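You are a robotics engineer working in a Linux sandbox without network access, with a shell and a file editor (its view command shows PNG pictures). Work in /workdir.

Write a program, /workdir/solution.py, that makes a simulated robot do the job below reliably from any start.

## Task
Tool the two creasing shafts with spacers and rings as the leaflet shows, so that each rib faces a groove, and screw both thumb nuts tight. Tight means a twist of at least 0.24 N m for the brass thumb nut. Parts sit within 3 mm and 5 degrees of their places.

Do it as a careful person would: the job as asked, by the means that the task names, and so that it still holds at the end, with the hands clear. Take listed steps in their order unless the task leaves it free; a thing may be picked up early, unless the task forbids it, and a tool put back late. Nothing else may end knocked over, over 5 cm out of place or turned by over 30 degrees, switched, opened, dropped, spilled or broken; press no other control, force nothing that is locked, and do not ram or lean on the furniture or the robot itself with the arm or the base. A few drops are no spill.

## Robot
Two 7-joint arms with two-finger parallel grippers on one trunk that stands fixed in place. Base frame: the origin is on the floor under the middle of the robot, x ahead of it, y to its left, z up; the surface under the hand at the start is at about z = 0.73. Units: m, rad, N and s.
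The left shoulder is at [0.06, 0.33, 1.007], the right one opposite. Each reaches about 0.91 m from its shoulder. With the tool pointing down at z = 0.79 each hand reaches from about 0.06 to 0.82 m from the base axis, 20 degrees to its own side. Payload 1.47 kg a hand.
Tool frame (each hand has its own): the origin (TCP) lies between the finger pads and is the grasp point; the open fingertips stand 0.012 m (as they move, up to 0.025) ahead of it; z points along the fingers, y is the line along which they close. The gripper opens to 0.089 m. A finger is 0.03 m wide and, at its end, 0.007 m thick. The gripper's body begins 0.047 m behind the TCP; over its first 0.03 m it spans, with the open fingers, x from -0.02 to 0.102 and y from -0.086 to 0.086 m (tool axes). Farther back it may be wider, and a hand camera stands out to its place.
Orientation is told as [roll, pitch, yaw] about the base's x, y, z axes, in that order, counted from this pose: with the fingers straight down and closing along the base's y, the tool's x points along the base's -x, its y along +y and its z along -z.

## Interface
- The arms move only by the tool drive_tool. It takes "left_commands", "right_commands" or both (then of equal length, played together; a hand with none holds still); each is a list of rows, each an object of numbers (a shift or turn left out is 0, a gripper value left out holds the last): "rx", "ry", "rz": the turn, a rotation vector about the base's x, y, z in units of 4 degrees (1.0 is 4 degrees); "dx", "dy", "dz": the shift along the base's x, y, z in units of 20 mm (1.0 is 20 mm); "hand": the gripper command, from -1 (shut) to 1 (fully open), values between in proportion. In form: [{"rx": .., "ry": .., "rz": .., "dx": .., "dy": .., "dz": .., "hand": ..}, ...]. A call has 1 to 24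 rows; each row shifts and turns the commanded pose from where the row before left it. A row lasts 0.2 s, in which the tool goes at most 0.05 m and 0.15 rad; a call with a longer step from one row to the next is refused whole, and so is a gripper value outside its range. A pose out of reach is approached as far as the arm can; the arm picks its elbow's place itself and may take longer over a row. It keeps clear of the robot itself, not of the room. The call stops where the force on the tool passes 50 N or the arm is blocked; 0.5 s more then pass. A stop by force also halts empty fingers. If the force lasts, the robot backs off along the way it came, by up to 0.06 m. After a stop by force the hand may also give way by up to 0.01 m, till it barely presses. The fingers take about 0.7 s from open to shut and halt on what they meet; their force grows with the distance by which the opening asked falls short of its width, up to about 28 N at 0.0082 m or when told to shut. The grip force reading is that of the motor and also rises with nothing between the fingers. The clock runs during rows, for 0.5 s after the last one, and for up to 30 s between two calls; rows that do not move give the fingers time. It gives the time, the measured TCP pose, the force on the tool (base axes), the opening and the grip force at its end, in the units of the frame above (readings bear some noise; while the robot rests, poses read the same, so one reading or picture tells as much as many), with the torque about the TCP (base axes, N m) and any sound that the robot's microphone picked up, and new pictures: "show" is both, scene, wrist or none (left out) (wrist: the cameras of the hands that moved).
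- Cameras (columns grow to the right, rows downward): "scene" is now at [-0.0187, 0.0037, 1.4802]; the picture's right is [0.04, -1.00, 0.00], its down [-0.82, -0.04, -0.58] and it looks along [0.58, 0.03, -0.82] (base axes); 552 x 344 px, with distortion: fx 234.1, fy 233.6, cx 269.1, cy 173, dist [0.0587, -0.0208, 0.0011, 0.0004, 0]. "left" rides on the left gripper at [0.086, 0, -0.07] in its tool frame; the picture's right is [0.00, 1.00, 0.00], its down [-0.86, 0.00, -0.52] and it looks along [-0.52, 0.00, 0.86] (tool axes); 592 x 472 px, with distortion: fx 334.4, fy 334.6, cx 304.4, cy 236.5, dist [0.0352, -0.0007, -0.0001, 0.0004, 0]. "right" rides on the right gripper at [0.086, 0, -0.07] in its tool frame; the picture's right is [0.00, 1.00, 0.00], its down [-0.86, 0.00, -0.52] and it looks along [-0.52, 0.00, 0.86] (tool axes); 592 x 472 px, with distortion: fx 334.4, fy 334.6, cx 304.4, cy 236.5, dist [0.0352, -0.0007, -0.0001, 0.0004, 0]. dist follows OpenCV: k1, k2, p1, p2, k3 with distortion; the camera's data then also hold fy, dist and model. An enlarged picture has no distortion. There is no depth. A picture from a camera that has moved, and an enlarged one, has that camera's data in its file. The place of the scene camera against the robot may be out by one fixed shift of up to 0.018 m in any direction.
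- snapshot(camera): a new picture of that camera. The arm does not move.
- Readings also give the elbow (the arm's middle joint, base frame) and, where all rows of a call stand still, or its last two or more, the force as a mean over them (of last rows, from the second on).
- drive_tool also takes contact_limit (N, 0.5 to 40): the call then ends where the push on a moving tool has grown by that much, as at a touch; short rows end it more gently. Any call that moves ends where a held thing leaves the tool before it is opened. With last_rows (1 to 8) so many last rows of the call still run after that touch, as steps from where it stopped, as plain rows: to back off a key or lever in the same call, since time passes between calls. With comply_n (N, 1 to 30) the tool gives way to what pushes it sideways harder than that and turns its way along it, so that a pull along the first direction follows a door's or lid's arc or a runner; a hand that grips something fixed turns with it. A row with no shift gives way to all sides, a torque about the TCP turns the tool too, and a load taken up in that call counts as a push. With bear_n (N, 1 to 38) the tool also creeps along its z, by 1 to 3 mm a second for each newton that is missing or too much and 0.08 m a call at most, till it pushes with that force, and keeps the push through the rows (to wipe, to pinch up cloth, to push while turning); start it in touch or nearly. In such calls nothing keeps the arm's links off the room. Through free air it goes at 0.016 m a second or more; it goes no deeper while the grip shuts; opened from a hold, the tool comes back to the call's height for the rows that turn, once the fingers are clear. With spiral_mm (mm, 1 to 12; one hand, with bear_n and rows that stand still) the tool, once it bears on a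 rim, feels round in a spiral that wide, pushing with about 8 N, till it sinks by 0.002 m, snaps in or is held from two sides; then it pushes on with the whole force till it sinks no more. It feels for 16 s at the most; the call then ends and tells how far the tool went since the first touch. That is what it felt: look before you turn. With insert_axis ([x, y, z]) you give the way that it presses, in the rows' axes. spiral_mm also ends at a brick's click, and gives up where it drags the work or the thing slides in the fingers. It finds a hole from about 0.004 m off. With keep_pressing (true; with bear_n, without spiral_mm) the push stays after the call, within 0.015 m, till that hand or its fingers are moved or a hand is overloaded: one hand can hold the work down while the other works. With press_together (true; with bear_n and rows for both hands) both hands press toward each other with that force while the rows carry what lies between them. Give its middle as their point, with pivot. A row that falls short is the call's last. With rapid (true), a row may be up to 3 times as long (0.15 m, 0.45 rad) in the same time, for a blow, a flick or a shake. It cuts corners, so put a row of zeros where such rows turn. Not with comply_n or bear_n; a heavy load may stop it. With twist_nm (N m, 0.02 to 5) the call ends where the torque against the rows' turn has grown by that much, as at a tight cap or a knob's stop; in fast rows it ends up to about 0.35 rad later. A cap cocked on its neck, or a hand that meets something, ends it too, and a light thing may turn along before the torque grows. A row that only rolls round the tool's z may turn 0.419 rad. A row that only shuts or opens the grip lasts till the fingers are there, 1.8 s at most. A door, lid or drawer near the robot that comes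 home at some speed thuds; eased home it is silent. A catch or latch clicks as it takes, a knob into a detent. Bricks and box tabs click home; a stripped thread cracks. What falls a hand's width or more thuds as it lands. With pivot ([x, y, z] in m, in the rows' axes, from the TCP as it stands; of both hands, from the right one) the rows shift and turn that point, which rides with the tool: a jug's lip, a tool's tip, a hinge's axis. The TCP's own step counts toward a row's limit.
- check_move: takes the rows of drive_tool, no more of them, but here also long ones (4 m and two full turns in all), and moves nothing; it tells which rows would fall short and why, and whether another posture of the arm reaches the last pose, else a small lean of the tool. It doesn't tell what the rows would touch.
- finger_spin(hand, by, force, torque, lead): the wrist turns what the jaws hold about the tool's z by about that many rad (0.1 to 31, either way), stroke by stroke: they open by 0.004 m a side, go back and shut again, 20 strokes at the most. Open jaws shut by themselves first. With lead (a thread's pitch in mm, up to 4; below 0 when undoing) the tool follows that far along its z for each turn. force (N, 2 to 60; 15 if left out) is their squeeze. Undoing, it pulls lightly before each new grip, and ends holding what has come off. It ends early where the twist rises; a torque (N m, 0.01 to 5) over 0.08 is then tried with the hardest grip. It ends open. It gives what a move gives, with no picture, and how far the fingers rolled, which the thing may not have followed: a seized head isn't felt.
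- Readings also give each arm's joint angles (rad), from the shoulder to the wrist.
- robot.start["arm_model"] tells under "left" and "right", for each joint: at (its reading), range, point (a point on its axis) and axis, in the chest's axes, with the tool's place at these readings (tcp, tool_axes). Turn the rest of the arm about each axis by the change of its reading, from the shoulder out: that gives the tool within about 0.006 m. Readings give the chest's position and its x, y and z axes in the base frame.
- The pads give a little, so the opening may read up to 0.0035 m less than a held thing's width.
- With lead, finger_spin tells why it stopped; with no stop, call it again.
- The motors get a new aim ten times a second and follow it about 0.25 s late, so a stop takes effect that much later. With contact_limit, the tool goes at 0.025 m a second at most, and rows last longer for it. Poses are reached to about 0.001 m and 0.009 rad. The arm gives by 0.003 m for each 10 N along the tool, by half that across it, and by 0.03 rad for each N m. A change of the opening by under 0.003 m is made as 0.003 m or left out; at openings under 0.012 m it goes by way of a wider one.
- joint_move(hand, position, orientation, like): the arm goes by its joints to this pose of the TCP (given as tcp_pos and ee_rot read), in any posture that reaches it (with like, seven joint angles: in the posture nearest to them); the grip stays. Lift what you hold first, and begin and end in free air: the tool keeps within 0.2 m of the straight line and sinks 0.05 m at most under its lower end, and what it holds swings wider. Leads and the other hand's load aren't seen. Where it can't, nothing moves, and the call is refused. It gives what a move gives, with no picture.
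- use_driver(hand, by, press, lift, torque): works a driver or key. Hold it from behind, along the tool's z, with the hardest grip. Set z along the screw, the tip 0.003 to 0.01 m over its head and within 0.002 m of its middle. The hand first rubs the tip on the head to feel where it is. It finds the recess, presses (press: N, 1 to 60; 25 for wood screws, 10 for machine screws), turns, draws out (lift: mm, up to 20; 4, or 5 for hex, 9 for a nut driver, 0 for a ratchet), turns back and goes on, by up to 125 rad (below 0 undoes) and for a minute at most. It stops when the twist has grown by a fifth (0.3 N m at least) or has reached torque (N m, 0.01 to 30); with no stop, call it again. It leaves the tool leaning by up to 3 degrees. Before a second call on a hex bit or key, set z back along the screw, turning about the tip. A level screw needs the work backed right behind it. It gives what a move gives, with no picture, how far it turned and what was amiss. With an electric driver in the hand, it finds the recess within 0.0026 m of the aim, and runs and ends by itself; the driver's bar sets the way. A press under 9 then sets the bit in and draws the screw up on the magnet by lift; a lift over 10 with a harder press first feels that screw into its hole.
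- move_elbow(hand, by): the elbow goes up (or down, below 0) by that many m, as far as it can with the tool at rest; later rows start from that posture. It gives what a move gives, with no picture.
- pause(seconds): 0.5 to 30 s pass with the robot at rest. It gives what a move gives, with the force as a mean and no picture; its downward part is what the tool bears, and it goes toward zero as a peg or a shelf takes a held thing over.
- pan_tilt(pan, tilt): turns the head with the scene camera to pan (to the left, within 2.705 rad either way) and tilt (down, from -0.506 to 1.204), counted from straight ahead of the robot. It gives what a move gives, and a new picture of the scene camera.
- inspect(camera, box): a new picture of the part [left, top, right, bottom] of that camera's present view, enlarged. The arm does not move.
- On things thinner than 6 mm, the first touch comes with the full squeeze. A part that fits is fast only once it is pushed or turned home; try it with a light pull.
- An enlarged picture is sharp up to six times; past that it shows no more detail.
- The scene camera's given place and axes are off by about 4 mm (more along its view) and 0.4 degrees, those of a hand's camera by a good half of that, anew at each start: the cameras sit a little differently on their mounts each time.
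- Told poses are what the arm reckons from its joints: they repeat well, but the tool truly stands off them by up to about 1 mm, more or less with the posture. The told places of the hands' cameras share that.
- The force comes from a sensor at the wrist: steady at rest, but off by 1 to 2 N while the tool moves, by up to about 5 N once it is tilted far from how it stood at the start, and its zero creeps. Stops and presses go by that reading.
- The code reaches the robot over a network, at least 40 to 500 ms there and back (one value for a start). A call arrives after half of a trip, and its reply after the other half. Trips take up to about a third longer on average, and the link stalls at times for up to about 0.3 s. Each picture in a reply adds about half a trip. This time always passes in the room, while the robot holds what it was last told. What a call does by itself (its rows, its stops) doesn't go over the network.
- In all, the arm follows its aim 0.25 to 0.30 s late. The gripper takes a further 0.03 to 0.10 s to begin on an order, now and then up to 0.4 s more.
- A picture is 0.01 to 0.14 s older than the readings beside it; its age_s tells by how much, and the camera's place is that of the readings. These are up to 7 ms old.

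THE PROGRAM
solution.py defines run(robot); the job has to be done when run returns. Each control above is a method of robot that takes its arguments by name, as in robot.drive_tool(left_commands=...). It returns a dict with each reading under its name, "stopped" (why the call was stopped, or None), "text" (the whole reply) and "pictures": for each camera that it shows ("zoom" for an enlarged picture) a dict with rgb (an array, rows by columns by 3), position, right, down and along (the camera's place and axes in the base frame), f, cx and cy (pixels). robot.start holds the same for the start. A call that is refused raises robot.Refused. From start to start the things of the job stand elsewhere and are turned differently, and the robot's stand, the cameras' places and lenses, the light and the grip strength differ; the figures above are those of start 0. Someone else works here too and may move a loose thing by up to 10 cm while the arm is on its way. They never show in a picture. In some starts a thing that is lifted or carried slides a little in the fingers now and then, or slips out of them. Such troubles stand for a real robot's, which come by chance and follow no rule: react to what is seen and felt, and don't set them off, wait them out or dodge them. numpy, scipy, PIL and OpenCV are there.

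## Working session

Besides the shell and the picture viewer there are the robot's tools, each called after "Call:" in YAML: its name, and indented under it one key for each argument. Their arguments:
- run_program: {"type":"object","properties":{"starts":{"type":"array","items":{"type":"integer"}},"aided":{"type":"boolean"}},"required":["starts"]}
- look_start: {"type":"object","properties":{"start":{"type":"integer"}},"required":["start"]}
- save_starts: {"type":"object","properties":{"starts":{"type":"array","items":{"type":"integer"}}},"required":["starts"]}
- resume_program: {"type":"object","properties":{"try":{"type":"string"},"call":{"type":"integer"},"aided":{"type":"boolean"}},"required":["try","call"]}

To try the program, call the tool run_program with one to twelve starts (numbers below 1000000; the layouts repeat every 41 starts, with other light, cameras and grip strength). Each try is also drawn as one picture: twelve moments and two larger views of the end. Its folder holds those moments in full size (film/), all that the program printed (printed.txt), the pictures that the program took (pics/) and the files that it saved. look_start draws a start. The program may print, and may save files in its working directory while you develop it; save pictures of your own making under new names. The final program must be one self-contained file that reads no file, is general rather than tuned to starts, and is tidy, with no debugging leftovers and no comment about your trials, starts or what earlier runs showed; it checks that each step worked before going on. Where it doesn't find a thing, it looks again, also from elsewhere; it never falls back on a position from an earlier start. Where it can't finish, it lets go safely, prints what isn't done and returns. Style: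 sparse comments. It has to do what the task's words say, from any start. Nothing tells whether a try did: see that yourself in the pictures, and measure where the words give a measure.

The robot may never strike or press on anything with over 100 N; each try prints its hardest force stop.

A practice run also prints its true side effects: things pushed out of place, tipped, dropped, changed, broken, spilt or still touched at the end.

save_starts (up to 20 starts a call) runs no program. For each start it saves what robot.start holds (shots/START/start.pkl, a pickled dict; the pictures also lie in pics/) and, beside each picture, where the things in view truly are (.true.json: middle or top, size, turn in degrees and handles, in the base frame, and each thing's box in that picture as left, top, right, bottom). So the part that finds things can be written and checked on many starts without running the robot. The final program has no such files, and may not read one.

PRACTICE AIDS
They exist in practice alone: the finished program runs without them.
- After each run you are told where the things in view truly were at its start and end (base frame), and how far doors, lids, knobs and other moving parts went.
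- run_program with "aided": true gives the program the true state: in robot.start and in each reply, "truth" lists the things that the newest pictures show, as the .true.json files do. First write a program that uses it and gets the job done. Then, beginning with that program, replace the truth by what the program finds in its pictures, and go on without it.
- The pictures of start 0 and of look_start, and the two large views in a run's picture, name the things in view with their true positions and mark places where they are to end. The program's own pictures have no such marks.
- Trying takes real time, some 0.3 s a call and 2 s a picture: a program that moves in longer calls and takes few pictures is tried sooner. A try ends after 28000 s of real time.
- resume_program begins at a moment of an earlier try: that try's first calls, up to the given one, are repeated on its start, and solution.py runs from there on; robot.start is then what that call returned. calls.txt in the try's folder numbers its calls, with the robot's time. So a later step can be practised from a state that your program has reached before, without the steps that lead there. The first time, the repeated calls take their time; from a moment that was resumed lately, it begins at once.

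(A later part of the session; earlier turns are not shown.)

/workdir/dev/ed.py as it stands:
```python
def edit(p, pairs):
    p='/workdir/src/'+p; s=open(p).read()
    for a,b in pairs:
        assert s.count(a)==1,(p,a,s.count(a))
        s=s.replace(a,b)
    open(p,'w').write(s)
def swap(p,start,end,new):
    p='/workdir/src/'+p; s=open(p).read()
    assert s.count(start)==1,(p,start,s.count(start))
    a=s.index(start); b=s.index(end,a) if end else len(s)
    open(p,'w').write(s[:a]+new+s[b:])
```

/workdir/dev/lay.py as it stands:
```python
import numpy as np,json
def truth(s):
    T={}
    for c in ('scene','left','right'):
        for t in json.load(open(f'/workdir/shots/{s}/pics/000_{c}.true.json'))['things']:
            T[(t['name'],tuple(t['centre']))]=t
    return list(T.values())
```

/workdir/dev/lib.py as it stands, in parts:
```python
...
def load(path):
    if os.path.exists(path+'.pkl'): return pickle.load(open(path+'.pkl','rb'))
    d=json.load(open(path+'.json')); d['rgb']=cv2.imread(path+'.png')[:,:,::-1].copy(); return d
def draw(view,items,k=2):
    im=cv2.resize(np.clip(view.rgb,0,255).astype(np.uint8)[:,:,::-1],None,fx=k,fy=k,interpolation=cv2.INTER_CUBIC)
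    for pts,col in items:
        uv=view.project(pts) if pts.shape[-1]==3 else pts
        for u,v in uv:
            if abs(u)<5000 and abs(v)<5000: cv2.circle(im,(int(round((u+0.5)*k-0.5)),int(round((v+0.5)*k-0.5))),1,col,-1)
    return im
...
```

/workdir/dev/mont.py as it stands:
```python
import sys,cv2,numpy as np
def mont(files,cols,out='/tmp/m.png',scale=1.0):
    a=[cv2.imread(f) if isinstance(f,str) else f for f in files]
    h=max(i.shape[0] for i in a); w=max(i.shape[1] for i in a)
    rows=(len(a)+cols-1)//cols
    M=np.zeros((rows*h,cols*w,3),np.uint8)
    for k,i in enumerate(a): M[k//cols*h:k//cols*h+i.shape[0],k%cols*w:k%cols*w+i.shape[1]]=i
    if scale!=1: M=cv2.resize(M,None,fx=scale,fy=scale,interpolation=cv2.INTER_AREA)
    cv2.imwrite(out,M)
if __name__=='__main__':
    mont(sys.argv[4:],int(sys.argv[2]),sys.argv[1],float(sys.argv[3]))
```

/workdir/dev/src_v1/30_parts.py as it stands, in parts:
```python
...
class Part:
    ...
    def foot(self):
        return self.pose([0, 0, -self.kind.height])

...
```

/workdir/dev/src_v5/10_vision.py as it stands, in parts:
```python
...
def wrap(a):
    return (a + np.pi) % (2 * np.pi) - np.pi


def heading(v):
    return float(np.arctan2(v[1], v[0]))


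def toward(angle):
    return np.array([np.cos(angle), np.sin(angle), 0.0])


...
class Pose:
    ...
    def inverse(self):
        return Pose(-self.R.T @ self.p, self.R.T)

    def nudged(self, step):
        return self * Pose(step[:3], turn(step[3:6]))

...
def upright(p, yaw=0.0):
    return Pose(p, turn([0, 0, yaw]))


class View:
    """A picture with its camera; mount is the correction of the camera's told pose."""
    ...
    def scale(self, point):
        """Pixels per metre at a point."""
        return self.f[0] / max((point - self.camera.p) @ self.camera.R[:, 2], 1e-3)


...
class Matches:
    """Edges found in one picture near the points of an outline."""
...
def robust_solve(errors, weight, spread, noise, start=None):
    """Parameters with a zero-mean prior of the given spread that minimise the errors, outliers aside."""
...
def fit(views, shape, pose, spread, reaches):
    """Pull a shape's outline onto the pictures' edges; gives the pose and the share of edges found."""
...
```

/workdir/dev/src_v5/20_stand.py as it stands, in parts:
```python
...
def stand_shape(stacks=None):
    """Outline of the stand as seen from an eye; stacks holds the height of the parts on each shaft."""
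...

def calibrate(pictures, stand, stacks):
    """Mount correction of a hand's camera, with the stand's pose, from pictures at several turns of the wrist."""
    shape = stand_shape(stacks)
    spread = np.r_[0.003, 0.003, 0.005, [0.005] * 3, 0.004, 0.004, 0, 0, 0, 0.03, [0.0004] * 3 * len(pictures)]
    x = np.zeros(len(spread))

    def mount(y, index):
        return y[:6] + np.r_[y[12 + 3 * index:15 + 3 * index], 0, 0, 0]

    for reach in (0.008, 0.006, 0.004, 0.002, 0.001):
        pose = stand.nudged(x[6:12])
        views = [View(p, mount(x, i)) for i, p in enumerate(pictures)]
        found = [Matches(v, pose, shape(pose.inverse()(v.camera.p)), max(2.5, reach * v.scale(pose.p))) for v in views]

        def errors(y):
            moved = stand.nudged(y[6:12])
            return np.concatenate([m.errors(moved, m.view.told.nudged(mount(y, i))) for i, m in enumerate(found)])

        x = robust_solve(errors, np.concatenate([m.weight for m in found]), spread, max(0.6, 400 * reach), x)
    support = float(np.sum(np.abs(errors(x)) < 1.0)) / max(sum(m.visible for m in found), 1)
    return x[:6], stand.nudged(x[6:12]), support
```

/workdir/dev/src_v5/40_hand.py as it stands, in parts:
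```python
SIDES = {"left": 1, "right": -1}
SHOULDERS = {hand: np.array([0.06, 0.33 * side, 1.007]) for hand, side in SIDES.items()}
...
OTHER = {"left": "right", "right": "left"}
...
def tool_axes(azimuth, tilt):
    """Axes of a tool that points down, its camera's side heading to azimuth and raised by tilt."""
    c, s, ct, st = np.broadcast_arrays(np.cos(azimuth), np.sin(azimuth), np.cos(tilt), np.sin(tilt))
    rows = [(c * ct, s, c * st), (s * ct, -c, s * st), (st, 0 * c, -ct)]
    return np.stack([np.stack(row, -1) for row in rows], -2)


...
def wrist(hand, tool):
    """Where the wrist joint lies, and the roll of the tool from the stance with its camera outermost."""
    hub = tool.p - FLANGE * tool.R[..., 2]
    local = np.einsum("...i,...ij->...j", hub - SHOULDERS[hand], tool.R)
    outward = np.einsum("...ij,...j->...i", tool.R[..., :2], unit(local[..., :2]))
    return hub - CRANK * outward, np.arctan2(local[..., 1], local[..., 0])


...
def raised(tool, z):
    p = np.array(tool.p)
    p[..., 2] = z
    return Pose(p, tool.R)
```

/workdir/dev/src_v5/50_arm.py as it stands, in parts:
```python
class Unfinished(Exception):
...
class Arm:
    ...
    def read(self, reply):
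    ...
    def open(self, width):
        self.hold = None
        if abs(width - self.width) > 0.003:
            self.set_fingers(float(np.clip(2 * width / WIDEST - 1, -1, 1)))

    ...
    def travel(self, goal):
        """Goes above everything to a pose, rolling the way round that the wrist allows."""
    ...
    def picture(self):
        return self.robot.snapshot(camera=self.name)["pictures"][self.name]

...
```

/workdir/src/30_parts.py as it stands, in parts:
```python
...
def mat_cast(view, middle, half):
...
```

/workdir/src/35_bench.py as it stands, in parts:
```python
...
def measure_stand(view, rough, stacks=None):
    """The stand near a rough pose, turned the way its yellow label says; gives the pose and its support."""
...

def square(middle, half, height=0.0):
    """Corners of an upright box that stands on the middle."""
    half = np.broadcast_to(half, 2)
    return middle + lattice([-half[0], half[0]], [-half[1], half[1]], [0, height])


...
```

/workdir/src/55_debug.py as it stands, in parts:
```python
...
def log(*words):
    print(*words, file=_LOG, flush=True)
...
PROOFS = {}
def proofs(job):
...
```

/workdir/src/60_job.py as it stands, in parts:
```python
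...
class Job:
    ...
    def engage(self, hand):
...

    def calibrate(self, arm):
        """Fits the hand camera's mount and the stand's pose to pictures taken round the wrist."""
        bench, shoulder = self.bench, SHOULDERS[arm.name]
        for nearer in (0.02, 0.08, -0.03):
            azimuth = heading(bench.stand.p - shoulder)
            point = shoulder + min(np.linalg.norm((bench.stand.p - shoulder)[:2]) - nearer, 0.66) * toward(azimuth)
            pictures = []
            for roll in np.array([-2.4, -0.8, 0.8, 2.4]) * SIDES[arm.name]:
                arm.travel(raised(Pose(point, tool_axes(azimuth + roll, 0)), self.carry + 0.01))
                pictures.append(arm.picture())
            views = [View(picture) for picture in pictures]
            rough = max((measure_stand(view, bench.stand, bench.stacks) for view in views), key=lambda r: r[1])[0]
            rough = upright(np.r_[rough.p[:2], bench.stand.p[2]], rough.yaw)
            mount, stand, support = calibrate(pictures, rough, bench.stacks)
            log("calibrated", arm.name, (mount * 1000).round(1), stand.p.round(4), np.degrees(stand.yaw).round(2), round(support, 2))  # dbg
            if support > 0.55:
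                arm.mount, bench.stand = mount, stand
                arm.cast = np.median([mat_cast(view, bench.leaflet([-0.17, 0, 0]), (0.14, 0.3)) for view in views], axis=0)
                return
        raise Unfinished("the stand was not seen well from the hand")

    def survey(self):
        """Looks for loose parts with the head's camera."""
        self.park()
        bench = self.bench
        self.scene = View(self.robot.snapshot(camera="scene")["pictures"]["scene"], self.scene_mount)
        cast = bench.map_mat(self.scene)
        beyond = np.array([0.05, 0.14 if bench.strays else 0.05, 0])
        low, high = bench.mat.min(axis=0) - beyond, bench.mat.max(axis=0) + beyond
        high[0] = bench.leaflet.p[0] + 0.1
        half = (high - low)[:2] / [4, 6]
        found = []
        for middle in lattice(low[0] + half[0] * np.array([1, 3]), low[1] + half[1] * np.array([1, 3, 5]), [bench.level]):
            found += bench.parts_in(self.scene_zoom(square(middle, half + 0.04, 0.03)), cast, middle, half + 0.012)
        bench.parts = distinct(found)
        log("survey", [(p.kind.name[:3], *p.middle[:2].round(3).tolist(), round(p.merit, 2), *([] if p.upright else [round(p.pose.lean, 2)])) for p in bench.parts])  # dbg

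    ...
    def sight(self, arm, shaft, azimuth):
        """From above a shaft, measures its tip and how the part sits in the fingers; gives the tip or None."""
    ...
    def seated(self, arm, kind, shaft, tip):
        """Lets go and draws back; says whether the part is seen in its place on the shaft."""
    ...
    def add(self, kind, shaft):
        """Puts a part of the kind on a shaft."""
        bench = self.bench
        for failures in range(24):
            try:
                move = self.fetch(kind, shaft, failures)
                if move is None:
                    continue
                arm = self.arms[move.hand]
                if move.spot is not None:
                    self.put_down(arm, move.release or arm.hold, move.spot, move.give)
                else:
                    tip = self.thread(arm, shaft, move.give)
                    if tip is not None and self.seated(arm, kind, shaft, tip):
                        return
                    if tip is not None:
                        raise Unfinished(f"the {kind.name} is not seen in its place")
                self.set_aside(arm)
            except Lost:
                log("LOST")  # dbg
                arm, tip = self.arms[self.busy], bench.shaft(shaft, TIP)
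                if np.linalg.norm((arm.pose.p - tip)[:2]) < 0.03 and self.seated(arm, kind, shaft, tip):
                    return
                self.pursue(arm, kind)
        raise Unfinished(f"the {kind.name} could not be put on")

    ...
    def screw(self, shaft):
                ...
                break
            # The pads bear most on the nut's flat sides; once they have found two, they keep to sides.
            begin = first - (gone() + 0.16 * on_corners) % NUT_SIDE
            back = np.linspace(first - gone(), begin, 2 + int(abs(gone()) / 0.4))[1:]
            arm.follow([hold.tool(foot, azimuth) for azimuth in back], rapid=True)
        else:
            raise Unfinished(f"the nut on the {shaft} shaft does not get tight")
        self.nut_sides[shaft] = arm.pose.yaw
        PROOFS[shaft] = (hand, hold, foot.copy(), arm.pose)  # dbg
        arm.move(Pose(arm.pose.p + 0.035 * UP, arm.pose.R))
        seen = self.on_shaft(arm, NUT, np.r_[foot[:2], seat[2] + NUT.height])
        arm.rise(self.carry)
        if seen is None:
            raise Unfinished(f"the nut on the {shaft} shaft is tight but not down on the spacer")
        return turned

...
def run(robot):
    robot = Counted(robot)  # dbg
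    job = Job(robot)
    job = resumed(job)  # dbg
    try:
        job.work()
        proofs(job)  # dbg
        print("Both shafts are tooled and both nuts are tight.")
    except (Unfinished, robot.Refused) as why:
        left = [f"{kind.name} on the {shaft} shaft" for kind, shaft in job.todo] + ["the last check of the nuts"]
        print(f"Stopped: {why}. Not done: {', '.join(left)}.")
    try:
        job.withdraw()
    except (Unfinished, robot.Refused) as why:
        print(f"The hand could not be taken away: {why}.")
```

```bash
cd /workdir/dev; cat > t19.py <<'E'
from lib import *
import re
H={'red':.012,'green':.03,'blue':.02,'rib':.014,'groove':.014,'thumb':.016}
cases=[]
for run in sorted(glob.glob('/workdir/runs/0[23]*_start*')):
    if int(run.split('/')[-1][:3]) not in (22,24,26,29,31,34,35) or not os.path.exists(run+'/log.txt'): continue
    s=int(run.split('start')[-1])%41
    lines=open(run+'/log.txt').read().split('\n')
    stacks={'rib':0.0,'groove':0.0}; cur=None; cal=[]; rough=None
    for l in lines:
        w=l.split()
        if l.startswith('stand '): n=[float(x) for x in re.findall(r'-?\d+\.?\d*(?:e-?\+?\d+)?',l)]; rough=upright([n[0],n[1],0.755],np.radians(n[3]))
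        if l.startswith('checkpoint'):
            if cur: stacks[cur[1]]+=cur[0]
            cur=(H[w[2]],w[-1])
        if l.startswith('calibrated'):
            n=[float(x) for x in re.findall(r'-?\d+\.?\d*(?:e[-+]?\d+)?',l)]
            cal.append((w[1],dict(stacks),rough,n))
            if n[-1]>0.55: rough=upright(n[6:9],np.radians(n[9]))
    P=[f[:-4] for f in sorted(glob.glob(run+'/pics/*.png')) if ('left' in f[-10:] or 'right' in f[-10:]) and not f.split('/')[-1].startswith('000')]
    tcp=[]
    for f in P:
        d=json.load(open(f+'.json')); R=np.column_stack([d[k] for k in ('right','down','along')])
        tool=R@np.array([[0,1,0],[-.86,0,-.52],[-.52,0,.86]]); tcp.append((np.array(d['position'])-tool@[.086,0,-.07],heading(tool[:,0])))
    groups=[]; i=0
    while i+3<len(P):
        if all(np.linalg.norm(tcp[i+k][0]-tcp[i][0])<0.03 and abs(wrap(tcp[i+k][1]-tcp[i+k-1][1]))>1 for k in (1,2,3)): groups.append(P[i:i+4]); i+=4
        else: i+=1
    if len(groups)!=len(cal): print(run,len(groups),len(cal)); continue
    for g,c in zip(groups,cal): cases.append(dict(run=run,s=s,pics=g,hand=c[0],stacks=c[1],rough=(c[2].p,c[2].R),old=c[3]))
pickle.dump(cases,open('/tmp/cal.pkl','wb')); print(len(cases))
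ims=[]
for c in cases:
    if c['old'][-1]<0.6:
        print(c['run'],c['hand'],c['stacks'],c['old'])
        pose=upright(c['old'][6:9],np.radians(c['old'][9])); row=[]
        for f in c['pics']:
            v=View(load(f),np.array(c['old'][:6])/1000)
            row.append(cv2.resize(draw(v,[(pose(stand_shape(c['stacks'])(pose.inverse()(v.camera.p))[:,:3]),(0,0,255))],1),(444,354)))
        ims.append(np.hstack(row))
cv2.imwrite('/tmp/a.png',np.vstack(ims))
E
python3 t19.py
```

```text
114
/workdir/runs/029_start58 right {'rib': 0.0, 'groove': 0.0} [-2.3, 1.5, -4.2, 8.3, 13.1, 6.7, 0.4246, -0.1122, 0.755, -0.68, 0.55]
/workdir/runs/029_start58 right {'rib': 0.0, 'groove': 0.0} [-0.4, 0.1, -3.0, 8.2, 1.6, 1.2, 0.4251, -0.1137, 0.755, -0.55, 0.58]
/workdir/runs/031_start88 left {'rib': 0.0, 'groove': 0.0} [0.6, -0.4, 0.3, -3.2, 8.7, 4.7, 0.4821, -0.0022, 0.755, -176.36, 0.58]
/workdir/runs/035_start142 right {'rib': 0.056, 'groove': 0.056} [0.0, 1.3, -2.2, 1.2, -1.0, -0.8, 0.6003, 0.0515, 0.7558, -89.58, 0.39]
/workdir/runs/035_start142 right {'rib': 0.056, 'groove': 0.056} [2.2, 1.2, -3.7, 17.1, -4.5, -2.7, 0.5939, 0.055, 0.7558, -89.38, 0.58]
```

View /tmp/a.png

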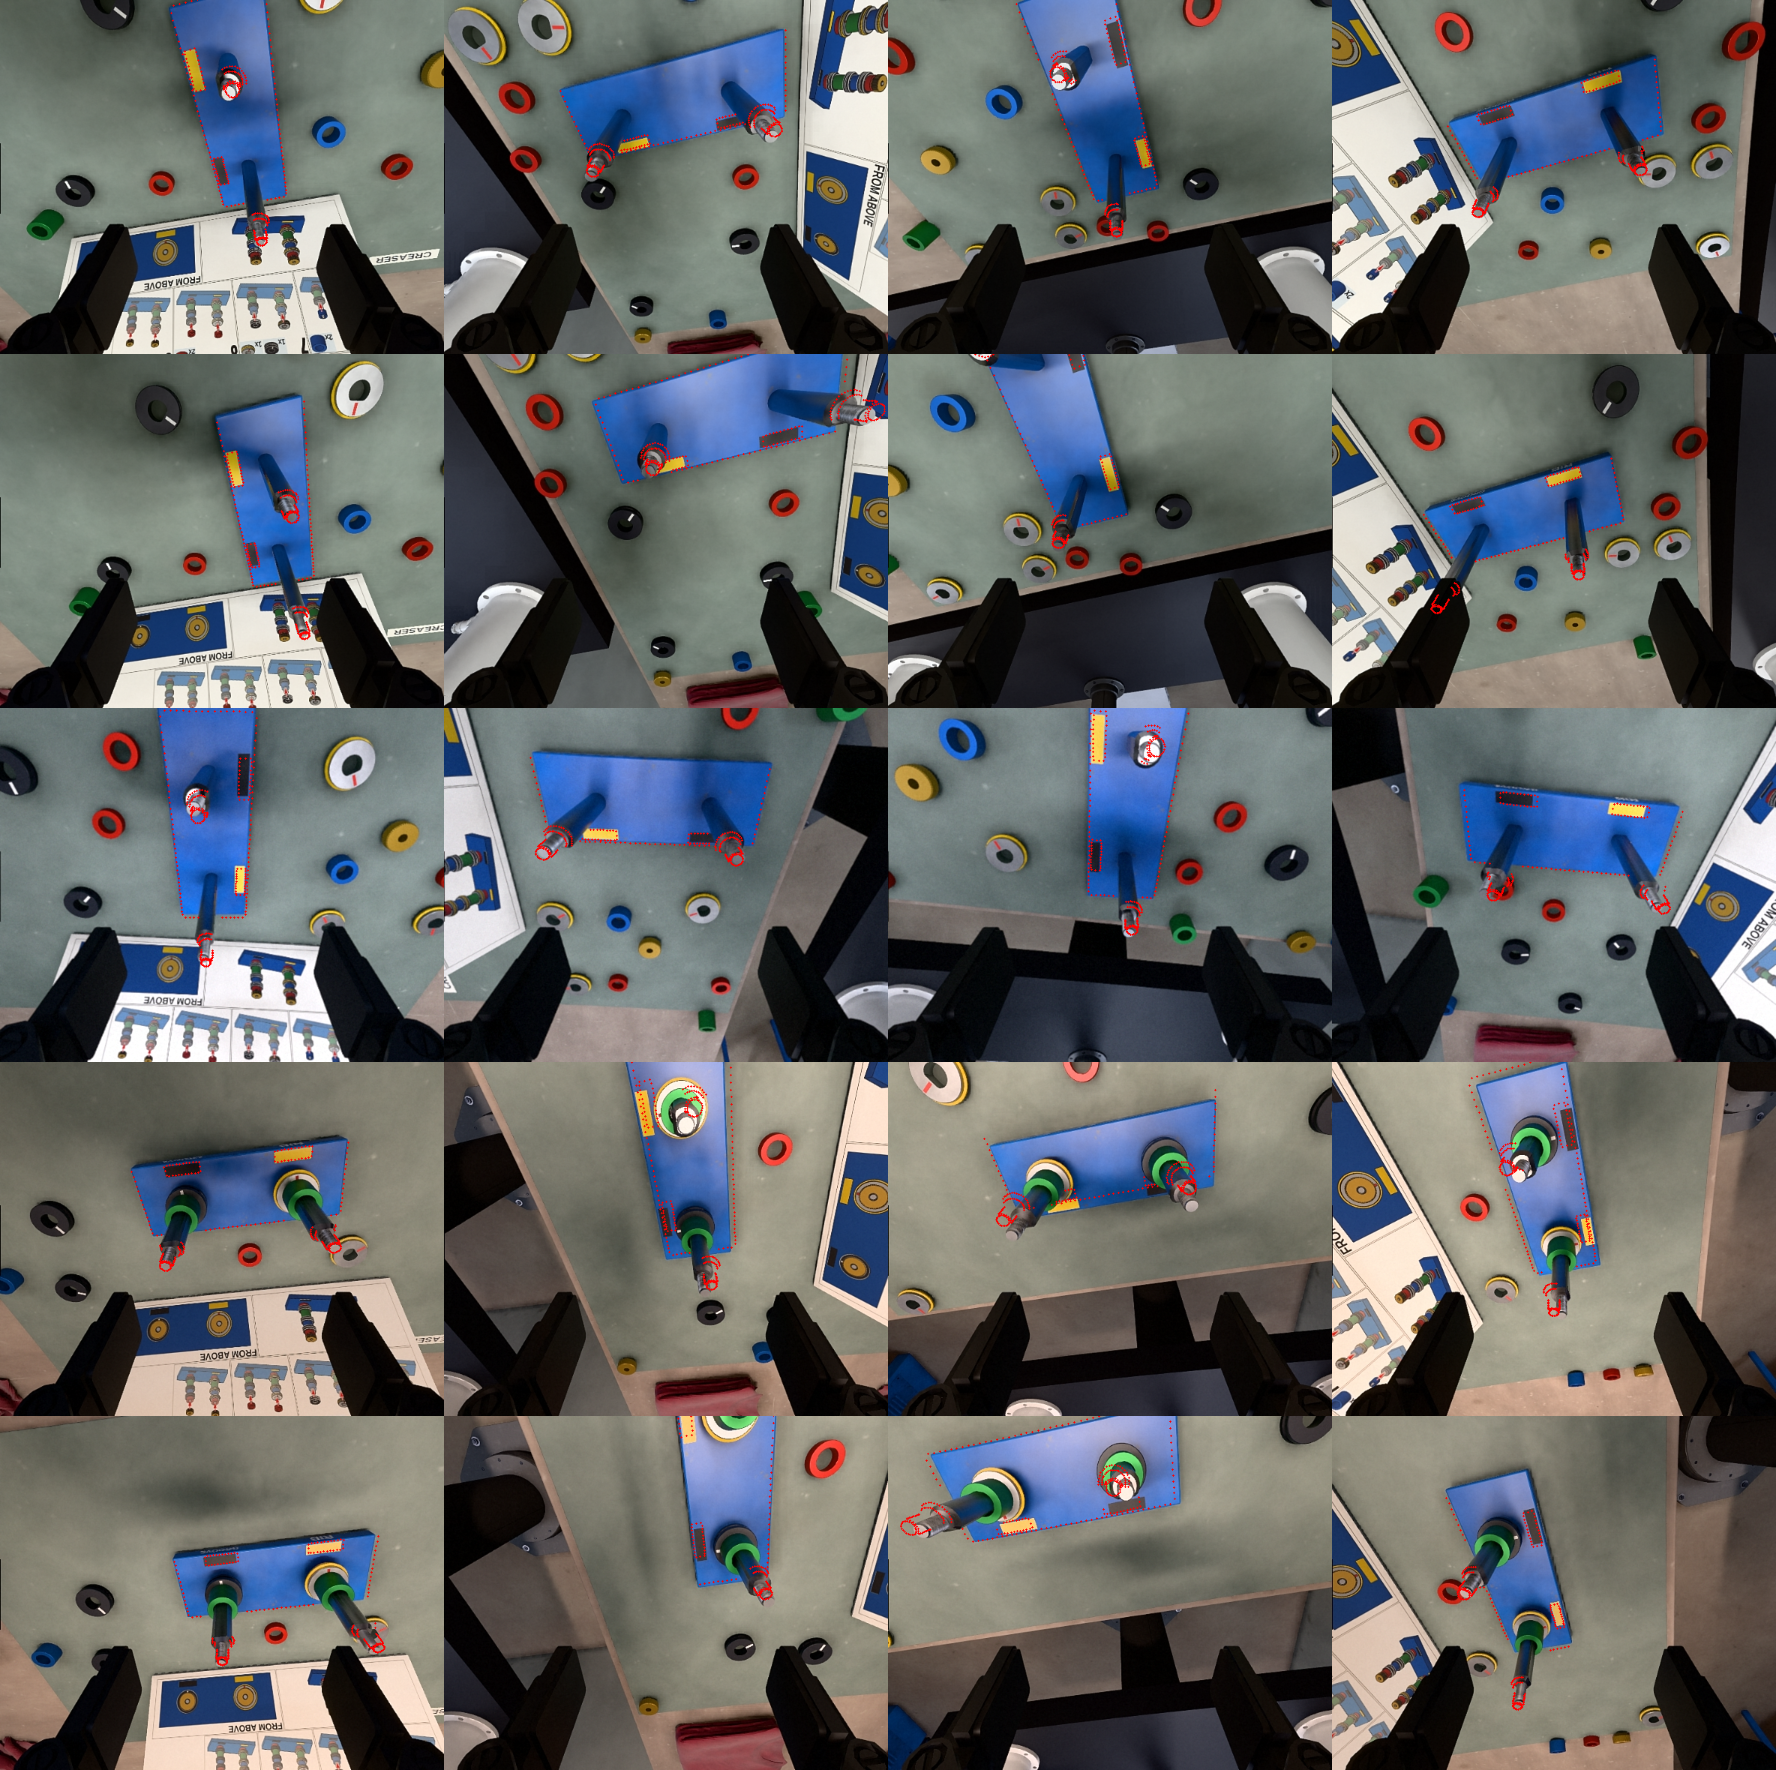

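```bash
cd /workdir/dev; cat > /tmp/e.py <<'E'
import sys; sys.path.insert(0,'/workdir/dev')
from ed import *
swap('20_stand.py','\n\ndef calibrate(',None,'')
edit('35_bench.py',[
("""def square(middle, half, height=0.0):
""","""def calibrate(pictures, rough, stacks):
    \"\"\"Mount correction of a hand's camera, with the stand's pose, from pictures at several turns of the wrist.\"\"\"
    shape, views = stand_shape(stacks), [View(picture) for picture in pictures]
    best = max((measure_stand(view, rough, stacks) for view in views), key=lambda sight: sight[1])[0]
    stand = upright(np.r_[best.p[:2], rough.p[2]], best.yaw)
    poses, trust = zip(*(measure_stand(view, stand, stacks) for view in views))
    spread = np.r_[0.003, 0.003, 0.005, [0.005] * 3, 0.01, 0.01, 0, 0, 0, 0.03, [0.0004] * 3 * len(views)]
    x = np.zeros(len(spread))

    def camera(y, index):
        return views[index].told.nudged(y[:6] + np.r_[y[12 + 3 * index:15 + 3 * index], 0, 0, 0])

    def errors(y):
        return np.concatenate([m.errors(stand.nudged(y[6:12]), camera(y, i)) for i, m in enumerate(found)])

    # The first edges are those of each picture's own fit, the later ones those of the joint fit.
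    for reach, noise in ((0.002, 4.0), (0.003, 1.2), (0.002, 0.8), (0.001, 0.6)):
        found = [Matches(v, pose, shape(pose.inverse()(v.camera.p)), max(2.5, reach * v.scale(pose.p)))
                 for v, pose in zip(views, poses)]
        x = robust_solve(errors, np.concatenate([m.weight * t for m, t in zip(found, trust)]), spread, noise, x)
        poses, trust = [stand.nudged(x[6:12])] * len(views), np.ones(len(views))
        for index, view in enumerate(views):
            view.camera = camera(x, index)
    return x[:6], poses[0], float(np.sum(np.abs(errors(x)) < 1.0)) / max(sum(m.visible for m in found), 1)


def square(middle, half, height=0.0):
""")])
E
python3 /tmp/e.py; tail -8 ../src/20_stand.py
cat > t20.py <<'E'
from lib import *
from multiprocessing import Pool
import sys
def one(c):
    pics=[load(f) for f in c['pics']]; rough=Pose(*c['rough'])
    m,st,sup=calibrate(pics,rough,c['stacks'])
    T=[t for t in truth(c['s']) if 'stand' in t['name']][0]
    return sup,c['old'][-1],c['run'][-12:],c['hand'],c['stacks']['rib'],(m*1000).round(1),((st.p[:2]-T['centre'][:2])*1000).round(1),round(np.degrees(wrap(st.yaw-np.radians(T['yaw']))),1),(m*1000-c['old'][:6]).round(1)
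if __name__=='__main__':
    cases=pickle.load(open('/tmp/cal.pkl','rb'))
    with Pool(2) as P: R=P.map(one,cases)
    R.sort(key=lambda r:min(r[0],r[1]))
    for r in R[:22]: print(round(r[0],2),*r[1:])
    print(np.sort([r[0] for r in R]).round(2)[:30]); print(np.abs([r[6] for r in R]).max(0), np.std([r[5] for r in R],axis=0), np.mean([r[5] for r in R],axis=0))
E
time OMP_NUM_THREADS=1 python3 t20.py
```

```text
def measure_tip(view, foot, stack):
    """The tip of the shaft that stands near a pose, and its support."""
    def shape(eye):
        return tip_outline(eye, stack < 0.108)

    pose = best_pose(view, shape, foot, lattice(span(0.005, 0.0005), span(0.005, 0.0005), [0], [0], [0], [0]), 0.0003)
    pose, support = fit([view], shape, pose, [0.002, 0.002, 0, 0, 0, 0], (0.001, 0.0006, 0.0004))
    return pose([0, 0, TIP]), supportmultiprocessing.pool.RemoteTraceback: 
"""
Traceback (most recent call last):
  File "/workdir/dev/t20.py", line 7, in one
    T=[t for t in truth(c['s']) if 'stand' in t['name']][0]
                  ~~~~~^^^^^^^^
  File "/workdir/dev/lay.py", line 5, in truth
    for t in json.load(open(f'/workdir/shots/{s}/pics/000_{c}.true.json'))['things']:
                       ~~~~^^^^^^^^^^^^^^^^^^^^^^^^^^^^^^^^^^^^^^^^^^^^^^
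FileNotFoundError: [Errno 2] No such file or directory: '/workdir/shots/40/pics/000_scene.true.json'
"""

The above exception was the direct cause of the following exception:

Traceback (most recent call last):
  File "/workdir/dev/t20.py", line 11, in <module>
    with Pool(2) as P: R=P.map(one,cases)
                         ~~~~~^^^^^^^^^^^
FileNotFoundError: [Errno 2] No such file or directory: '/workdir/shots/40/pics/000_scene.true.json'

real	2m14.934s
user	4m3.767s
sys	0m19.371s
```

Call:
save_starts:
  starts: [40]

```text
shots/40: start.pkl, pics/000_scene.true.json, pics/000_right.true.json, pics/000_left.true.json
```

```bash
cd /workdir/dev; sleep 5; time OMP_NUM_THREADS=1 python3 t20.py
```

```text
0.94 0.39 035_start142 right 0.056 [-1.5 -4.5 -4.9  1.3  0.3  0. ] [ 0.5 -0.4] 0.3 [-1.5 -5.8 -2.7  0.1  1.3  0.8]
0.9 0.55 /029_start58 right 0.0 [ 0.5 -2.4 -5.5  0.3  3.   0.5] [-1.  -0.1] -0.5 [  2.8  -3.9  -1.3  -8.  -10.1  -6.2]
0.87 0.58 /029_start58 right 0.0 [ 0.3 -2.4 -5.8 -0.   3.2  0.9] [-0.9 -0.1] -0.5 [ 0.7 -2.5 -2.8 -8.2  1.6 -0.3]
0.91 0.58 /031_start88 left 0.0 [ 3.4  0.1  0.3 -4.9  5.1  2.5] [-0.2 -0.5] -0.3 [ 2.8  0.5  0.  -1.7 -3.6 -2.2]
0.95 0.58 035_start142 right 0.056 [-1.4 -4.2 -5.1  2.3 -0.3  0.1] [ 0.3 -0.4] 0.3 [ -3.6  -5.4  -1.4 -14.8   4.2   2.8]
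0.82 0.67 /034_start98 left 0.056 [-3.4 -3.3  2.1 -3.8  0.3  1.1] [-0.1 -0.4] -0.2 [-1.6 -0.7  0.7 -0.1  5.1  3.1]
0.9 0.7 /024_start26 left 0.0 [ 0.6 -5.1  2.6 -1.4  2.8  1.3] [ 0.  -0.2] -0.4 [ 0.4 -1.  -1.  -0.8  0.4  0.1]
0.86 0.73 034_start103 left 0.0 [ 0.8 -2.8 -4.2 -1.9 -1.7 -1.5] [ 0.2 -0.8] -0.6 [ 0.4 -1.1 -1.2 -0.4 -0.1 -0. ]
0.89 0.77 /031_start85 left 0.09000000000000001 [ 0.3 -2.3 -4.7 -2.3 -0.1 -0.1] [-0.2  0.2] -0.4 [-0.1 -1.4  1.6 -0.   0.2  0.2]
0.81 0.81 /022_start20 left 0.0 [-1.6 -1.9  4.8 -3.  -0.  -1. ] [0.3 0.2] -0.0 [-0.1  0.1 -0.   0.1  0.1  0.1]
0.82 0.81 /024_start20 left 0.0 [-1.5 -1.8  4.9 -3.3 -0.3 -0.3] [0.3 0.3] -0.1 [ 0.  -0.   0.   0.1  0.1 -0. ]
0.82 0.81 034_start100 right 0.0 [-0.   0.7 -1.4 -7.6  1.3  1.2] [-0.3 -0. ] 0.4 [-0.   0.  -0.   0.  -0.  -0.1]
0.82 0.82 /034_start97 left 0.09000000000000001 [-0.9 -0.4  5.1 -0.5  4.4  2.8] [-0.2 -0.5] 0.3 [-0.  -0.5  1.  -0.  -0.1 -0.1]
0.82 0.82 /026_start36 left 0.0 [-1.  -3.3 -1.2 -3.3 -0.6 -0.1] [-0.1 -0.8] 0.2 [-0.   0.   0.   0.   0.1  0.1]
0.85 0.82 /022_start21 right 0.056 [-2.8  1.2  1.7 -4.5  0.8  1.4] [-0.7  0.3] -0.5 [ 0.  -0.5  1.   0.2  0.1 -0.3]
0.82 0.83 /029_start69 right 0.0 [ 0.4 -2.2 -1.8 -3.5  4.8  2.9] [ 0.7 -0.5] 0.1 [-0.  -0.  -0.  -0.1  0.  -0. ]
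0.83 0.83 /022_start17 left 0.09000000000000001 [-1.6 -1.1 -1.7 -5.6  1.8  1.2] [-0.5 -0.4] -0.6 [-0.  -0.7  1.1 -0.1  0.1  0. ]
0.83 0.83 /026_start18 right 0.0 [ 0.9 -1.8 -0.2 -1.7 -1.9 -1.2] [ 0.8 -0.4] 0.2 [ 0.   0.1 -0.   0.1  0.  -0. ]
0.84 0.84 031_start102 right 0.012 [ 0.7 -0.8  5.4 -4.7 -1.8 -1.4] [0.5 0.7] 0.1 [ 0.  -0.5  0.9 -0.   0.1 -0.1]
0.84 0.84 /026_start10 left 0.056 [ 1.1 -0.  -1.4 -6.5  2.6  0.6] [-0.1  0.2] -0.4 [-0.  -0.5  0.9 -0.   0.   0. ]
0.84 0.84 /029_start58 left 0.09000000000000001 [ 2.9  1.5  0.4  3.5 -3.3 -3.2] [-0.7  0.6] -0.4 [-0.  -0.5  0.8 -0.  -0.2 -0.1]
0.85 0.85 /022_start21 left 0.0 [-1.7 -1.9 -1.9 -3.3 -1.8 -0.4] [ 0.5 -0.4] -0.2 [-0.   0.   0.  -0.   0.1  0.1]
[0.81 0.82 0.82 0.82 0.82 0.82 0.82 0.83 0.83 0.84 0.84 0.84 0.85 0.85
 0.85 0.86 0.86 0.86 0.87 0.87 0.87 0.87 0.87 0.87 0.87 0.87 0.88 0.88
 0.88 0.88]
[2.4 1.6] [1.26066182 1.30986297 2.73428932 2.53189625 1.9157477  1.27771853] [-0.16578947 -0.87105263  0.26403509 -2.40526316  0.92807018  0.56052632]
real	2m13.331s
user	3m53.299s
sys	0m18.538s
```

```bash
cd /workdir/dev; cat > /tmp/e.py <<'E'
import sys; sys.path.insert(0,'/workdir/dev')
from ed import *
swap('60_job.py','    def calibrate(self, arm):','    def survey(self):','''    def calibrate(self, arm):
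        """Fits the hand camera's mount and the stand's pose to pictures taken round the wrist."""
        bench, shoulder, fits = self.bench, SHOULDERS[arm.name], []
        for nearer in (0.02, 0.08, -0.03):
            azimuth = heading(bench.stand.p - shoulder)
            point = shoulder + min(np.linalg.norm((bench.stand.p - shoulder)[:2]) - nearer, 0.66) * toward(azimuth)
            pictures = []
            for roll in np.array([-2.4, -0.8, 0.8, 2.4]) * SIDES[arm.name]:
                arm.travel(raised(Pose(point, tool_axes(azimuth + roll, 0)), self.carry + 0.01))
                pictures.append(arm.picture())
            fits.append(calibrate(pictures, bench.stand, bench.stacks))
            mount, stand, support = max(fits, key=lambda result: result[2])
            log("calibrated", arm.name, (mount * 1000).round(1), stand.p.round(4), np.degrees(stand.yaw).round(2), round(support, 2))  # dbg
            if support > 0.75:
                break
        if support < 0.55:
            raise Unfinished("the stand was not seen well from the hand")
        arm.mount, bench.stand = mount, stand
        arm.cast = np.median([mat_cast(View(p), bench.leaflet([-0.17, 0, 0]), (0.14, 0.3)) for p in pictures], axis=0)

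''')
edit('60_job.py',[
("""                    if tip is not None and self.seated(arm, kind, shaft, tip):
                        return
                    if tip is not None:
                        raise Unfinished(f"the {kind.name} is not seen in its place")
""","""                    if tip is not None:
                        if any(self.seated(self.engage(hand), kind, shaft, tip) for hand in (arm.name, OTHER[arm.name])):
                            return
                        raise Unfinished(f"the {kind.name} is not seen in its place")
"""),
("        proofs(job)  # dbg\n",""),
("        PROOFS[shaft] = (hand, hold, foot.copy(), arm.pose)  # dbg\n",""),
])
E
python3 /tmp/e.py; cd ..; python3 dev/build.py
cat > dev/judge.py <<'E'
# paste-free summary of a debug run: per start key counters
import sys,glob,re
for d in sorted(glob.glob(f'/workdir/runs/{sys.argv[1]}_*')):
    L=open(d+'/log.txt').read()
    c=lambda p:len(re.findall(p,L,re.M))
    print(d[-9:],'cal',re.findall(r'^calibrated.* (\S+)$',L,re.M),'lost',c('^LOST'),'sq',c('^square'),'relays',c(r'^  put'),'astray',c('ASTRAY'),'refind',c('refind'),'empty',c('empty'),'surveys',c('^survey'),'plans',c('^plan'),'sights',c('sight'),'stops50',c('limit at 50'),'seatlow',[x for x in re.findall(r'seated \w+ \w+ (\S+)',L) if float(x)<0.7])
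E
python3 dev/judge.py 035
```

```text
1979 lines
_start122 cal ['0.86', '0.9'] lost 0 sq 2 relays 0 astray 0 refind 0 empty 0 surveys 2 plans 33 sights 16 stops50 0 seatlow []
_start128 cal ['0.88', '0.9'] lost 0 sq 1 relays 1 astray 0 refind 0 empty 0 surveys 1 plans 35 sights 16 stops50 0 seatlow []
_start133 cal ['0.88', '0.88'] lost 0 sq 1 relays 1 astray 0 refind 0 empty 0 surveys 2 plans 37 sights 16 stops50 0 seatlow []
_start136 cal ['0.91', '0.88'] lost 0 sq 0 relays 0 astray 0 refind 0 empty 0 surveys 1 plans 32 sights 18 stops50 0 seatlow []
_start142 cal ['0.88', '0.39', '0.58'] lost 0 sq 2 relays 0 astray 0 refind 1 empty 0 surveys 1 plans 14 sights 8 stops50 0 seatlow ['0.45', '0.58', '0.36']
_start148 cal ['0.91', '0.95'] lost 0 sq 1 relays 2 astray 0 refind 0 empty 0 surveys 1 plans 38 sights 20 stops50 0 seatlow []
_start155 cal ['0.88', '0.87'] lost 2 sq 1 relays 1 astray 0 refind 0 empty 0 surveys 1 plans 38 sights 16 stops50 0 seatlow []
_start157 cal ['0.9', '0.94'] lost 0 sq 1 relays 1 astray 0 refind 0 empty 0 surveys 1 plans 34 sights 16 stops50 0 seatlow []
```

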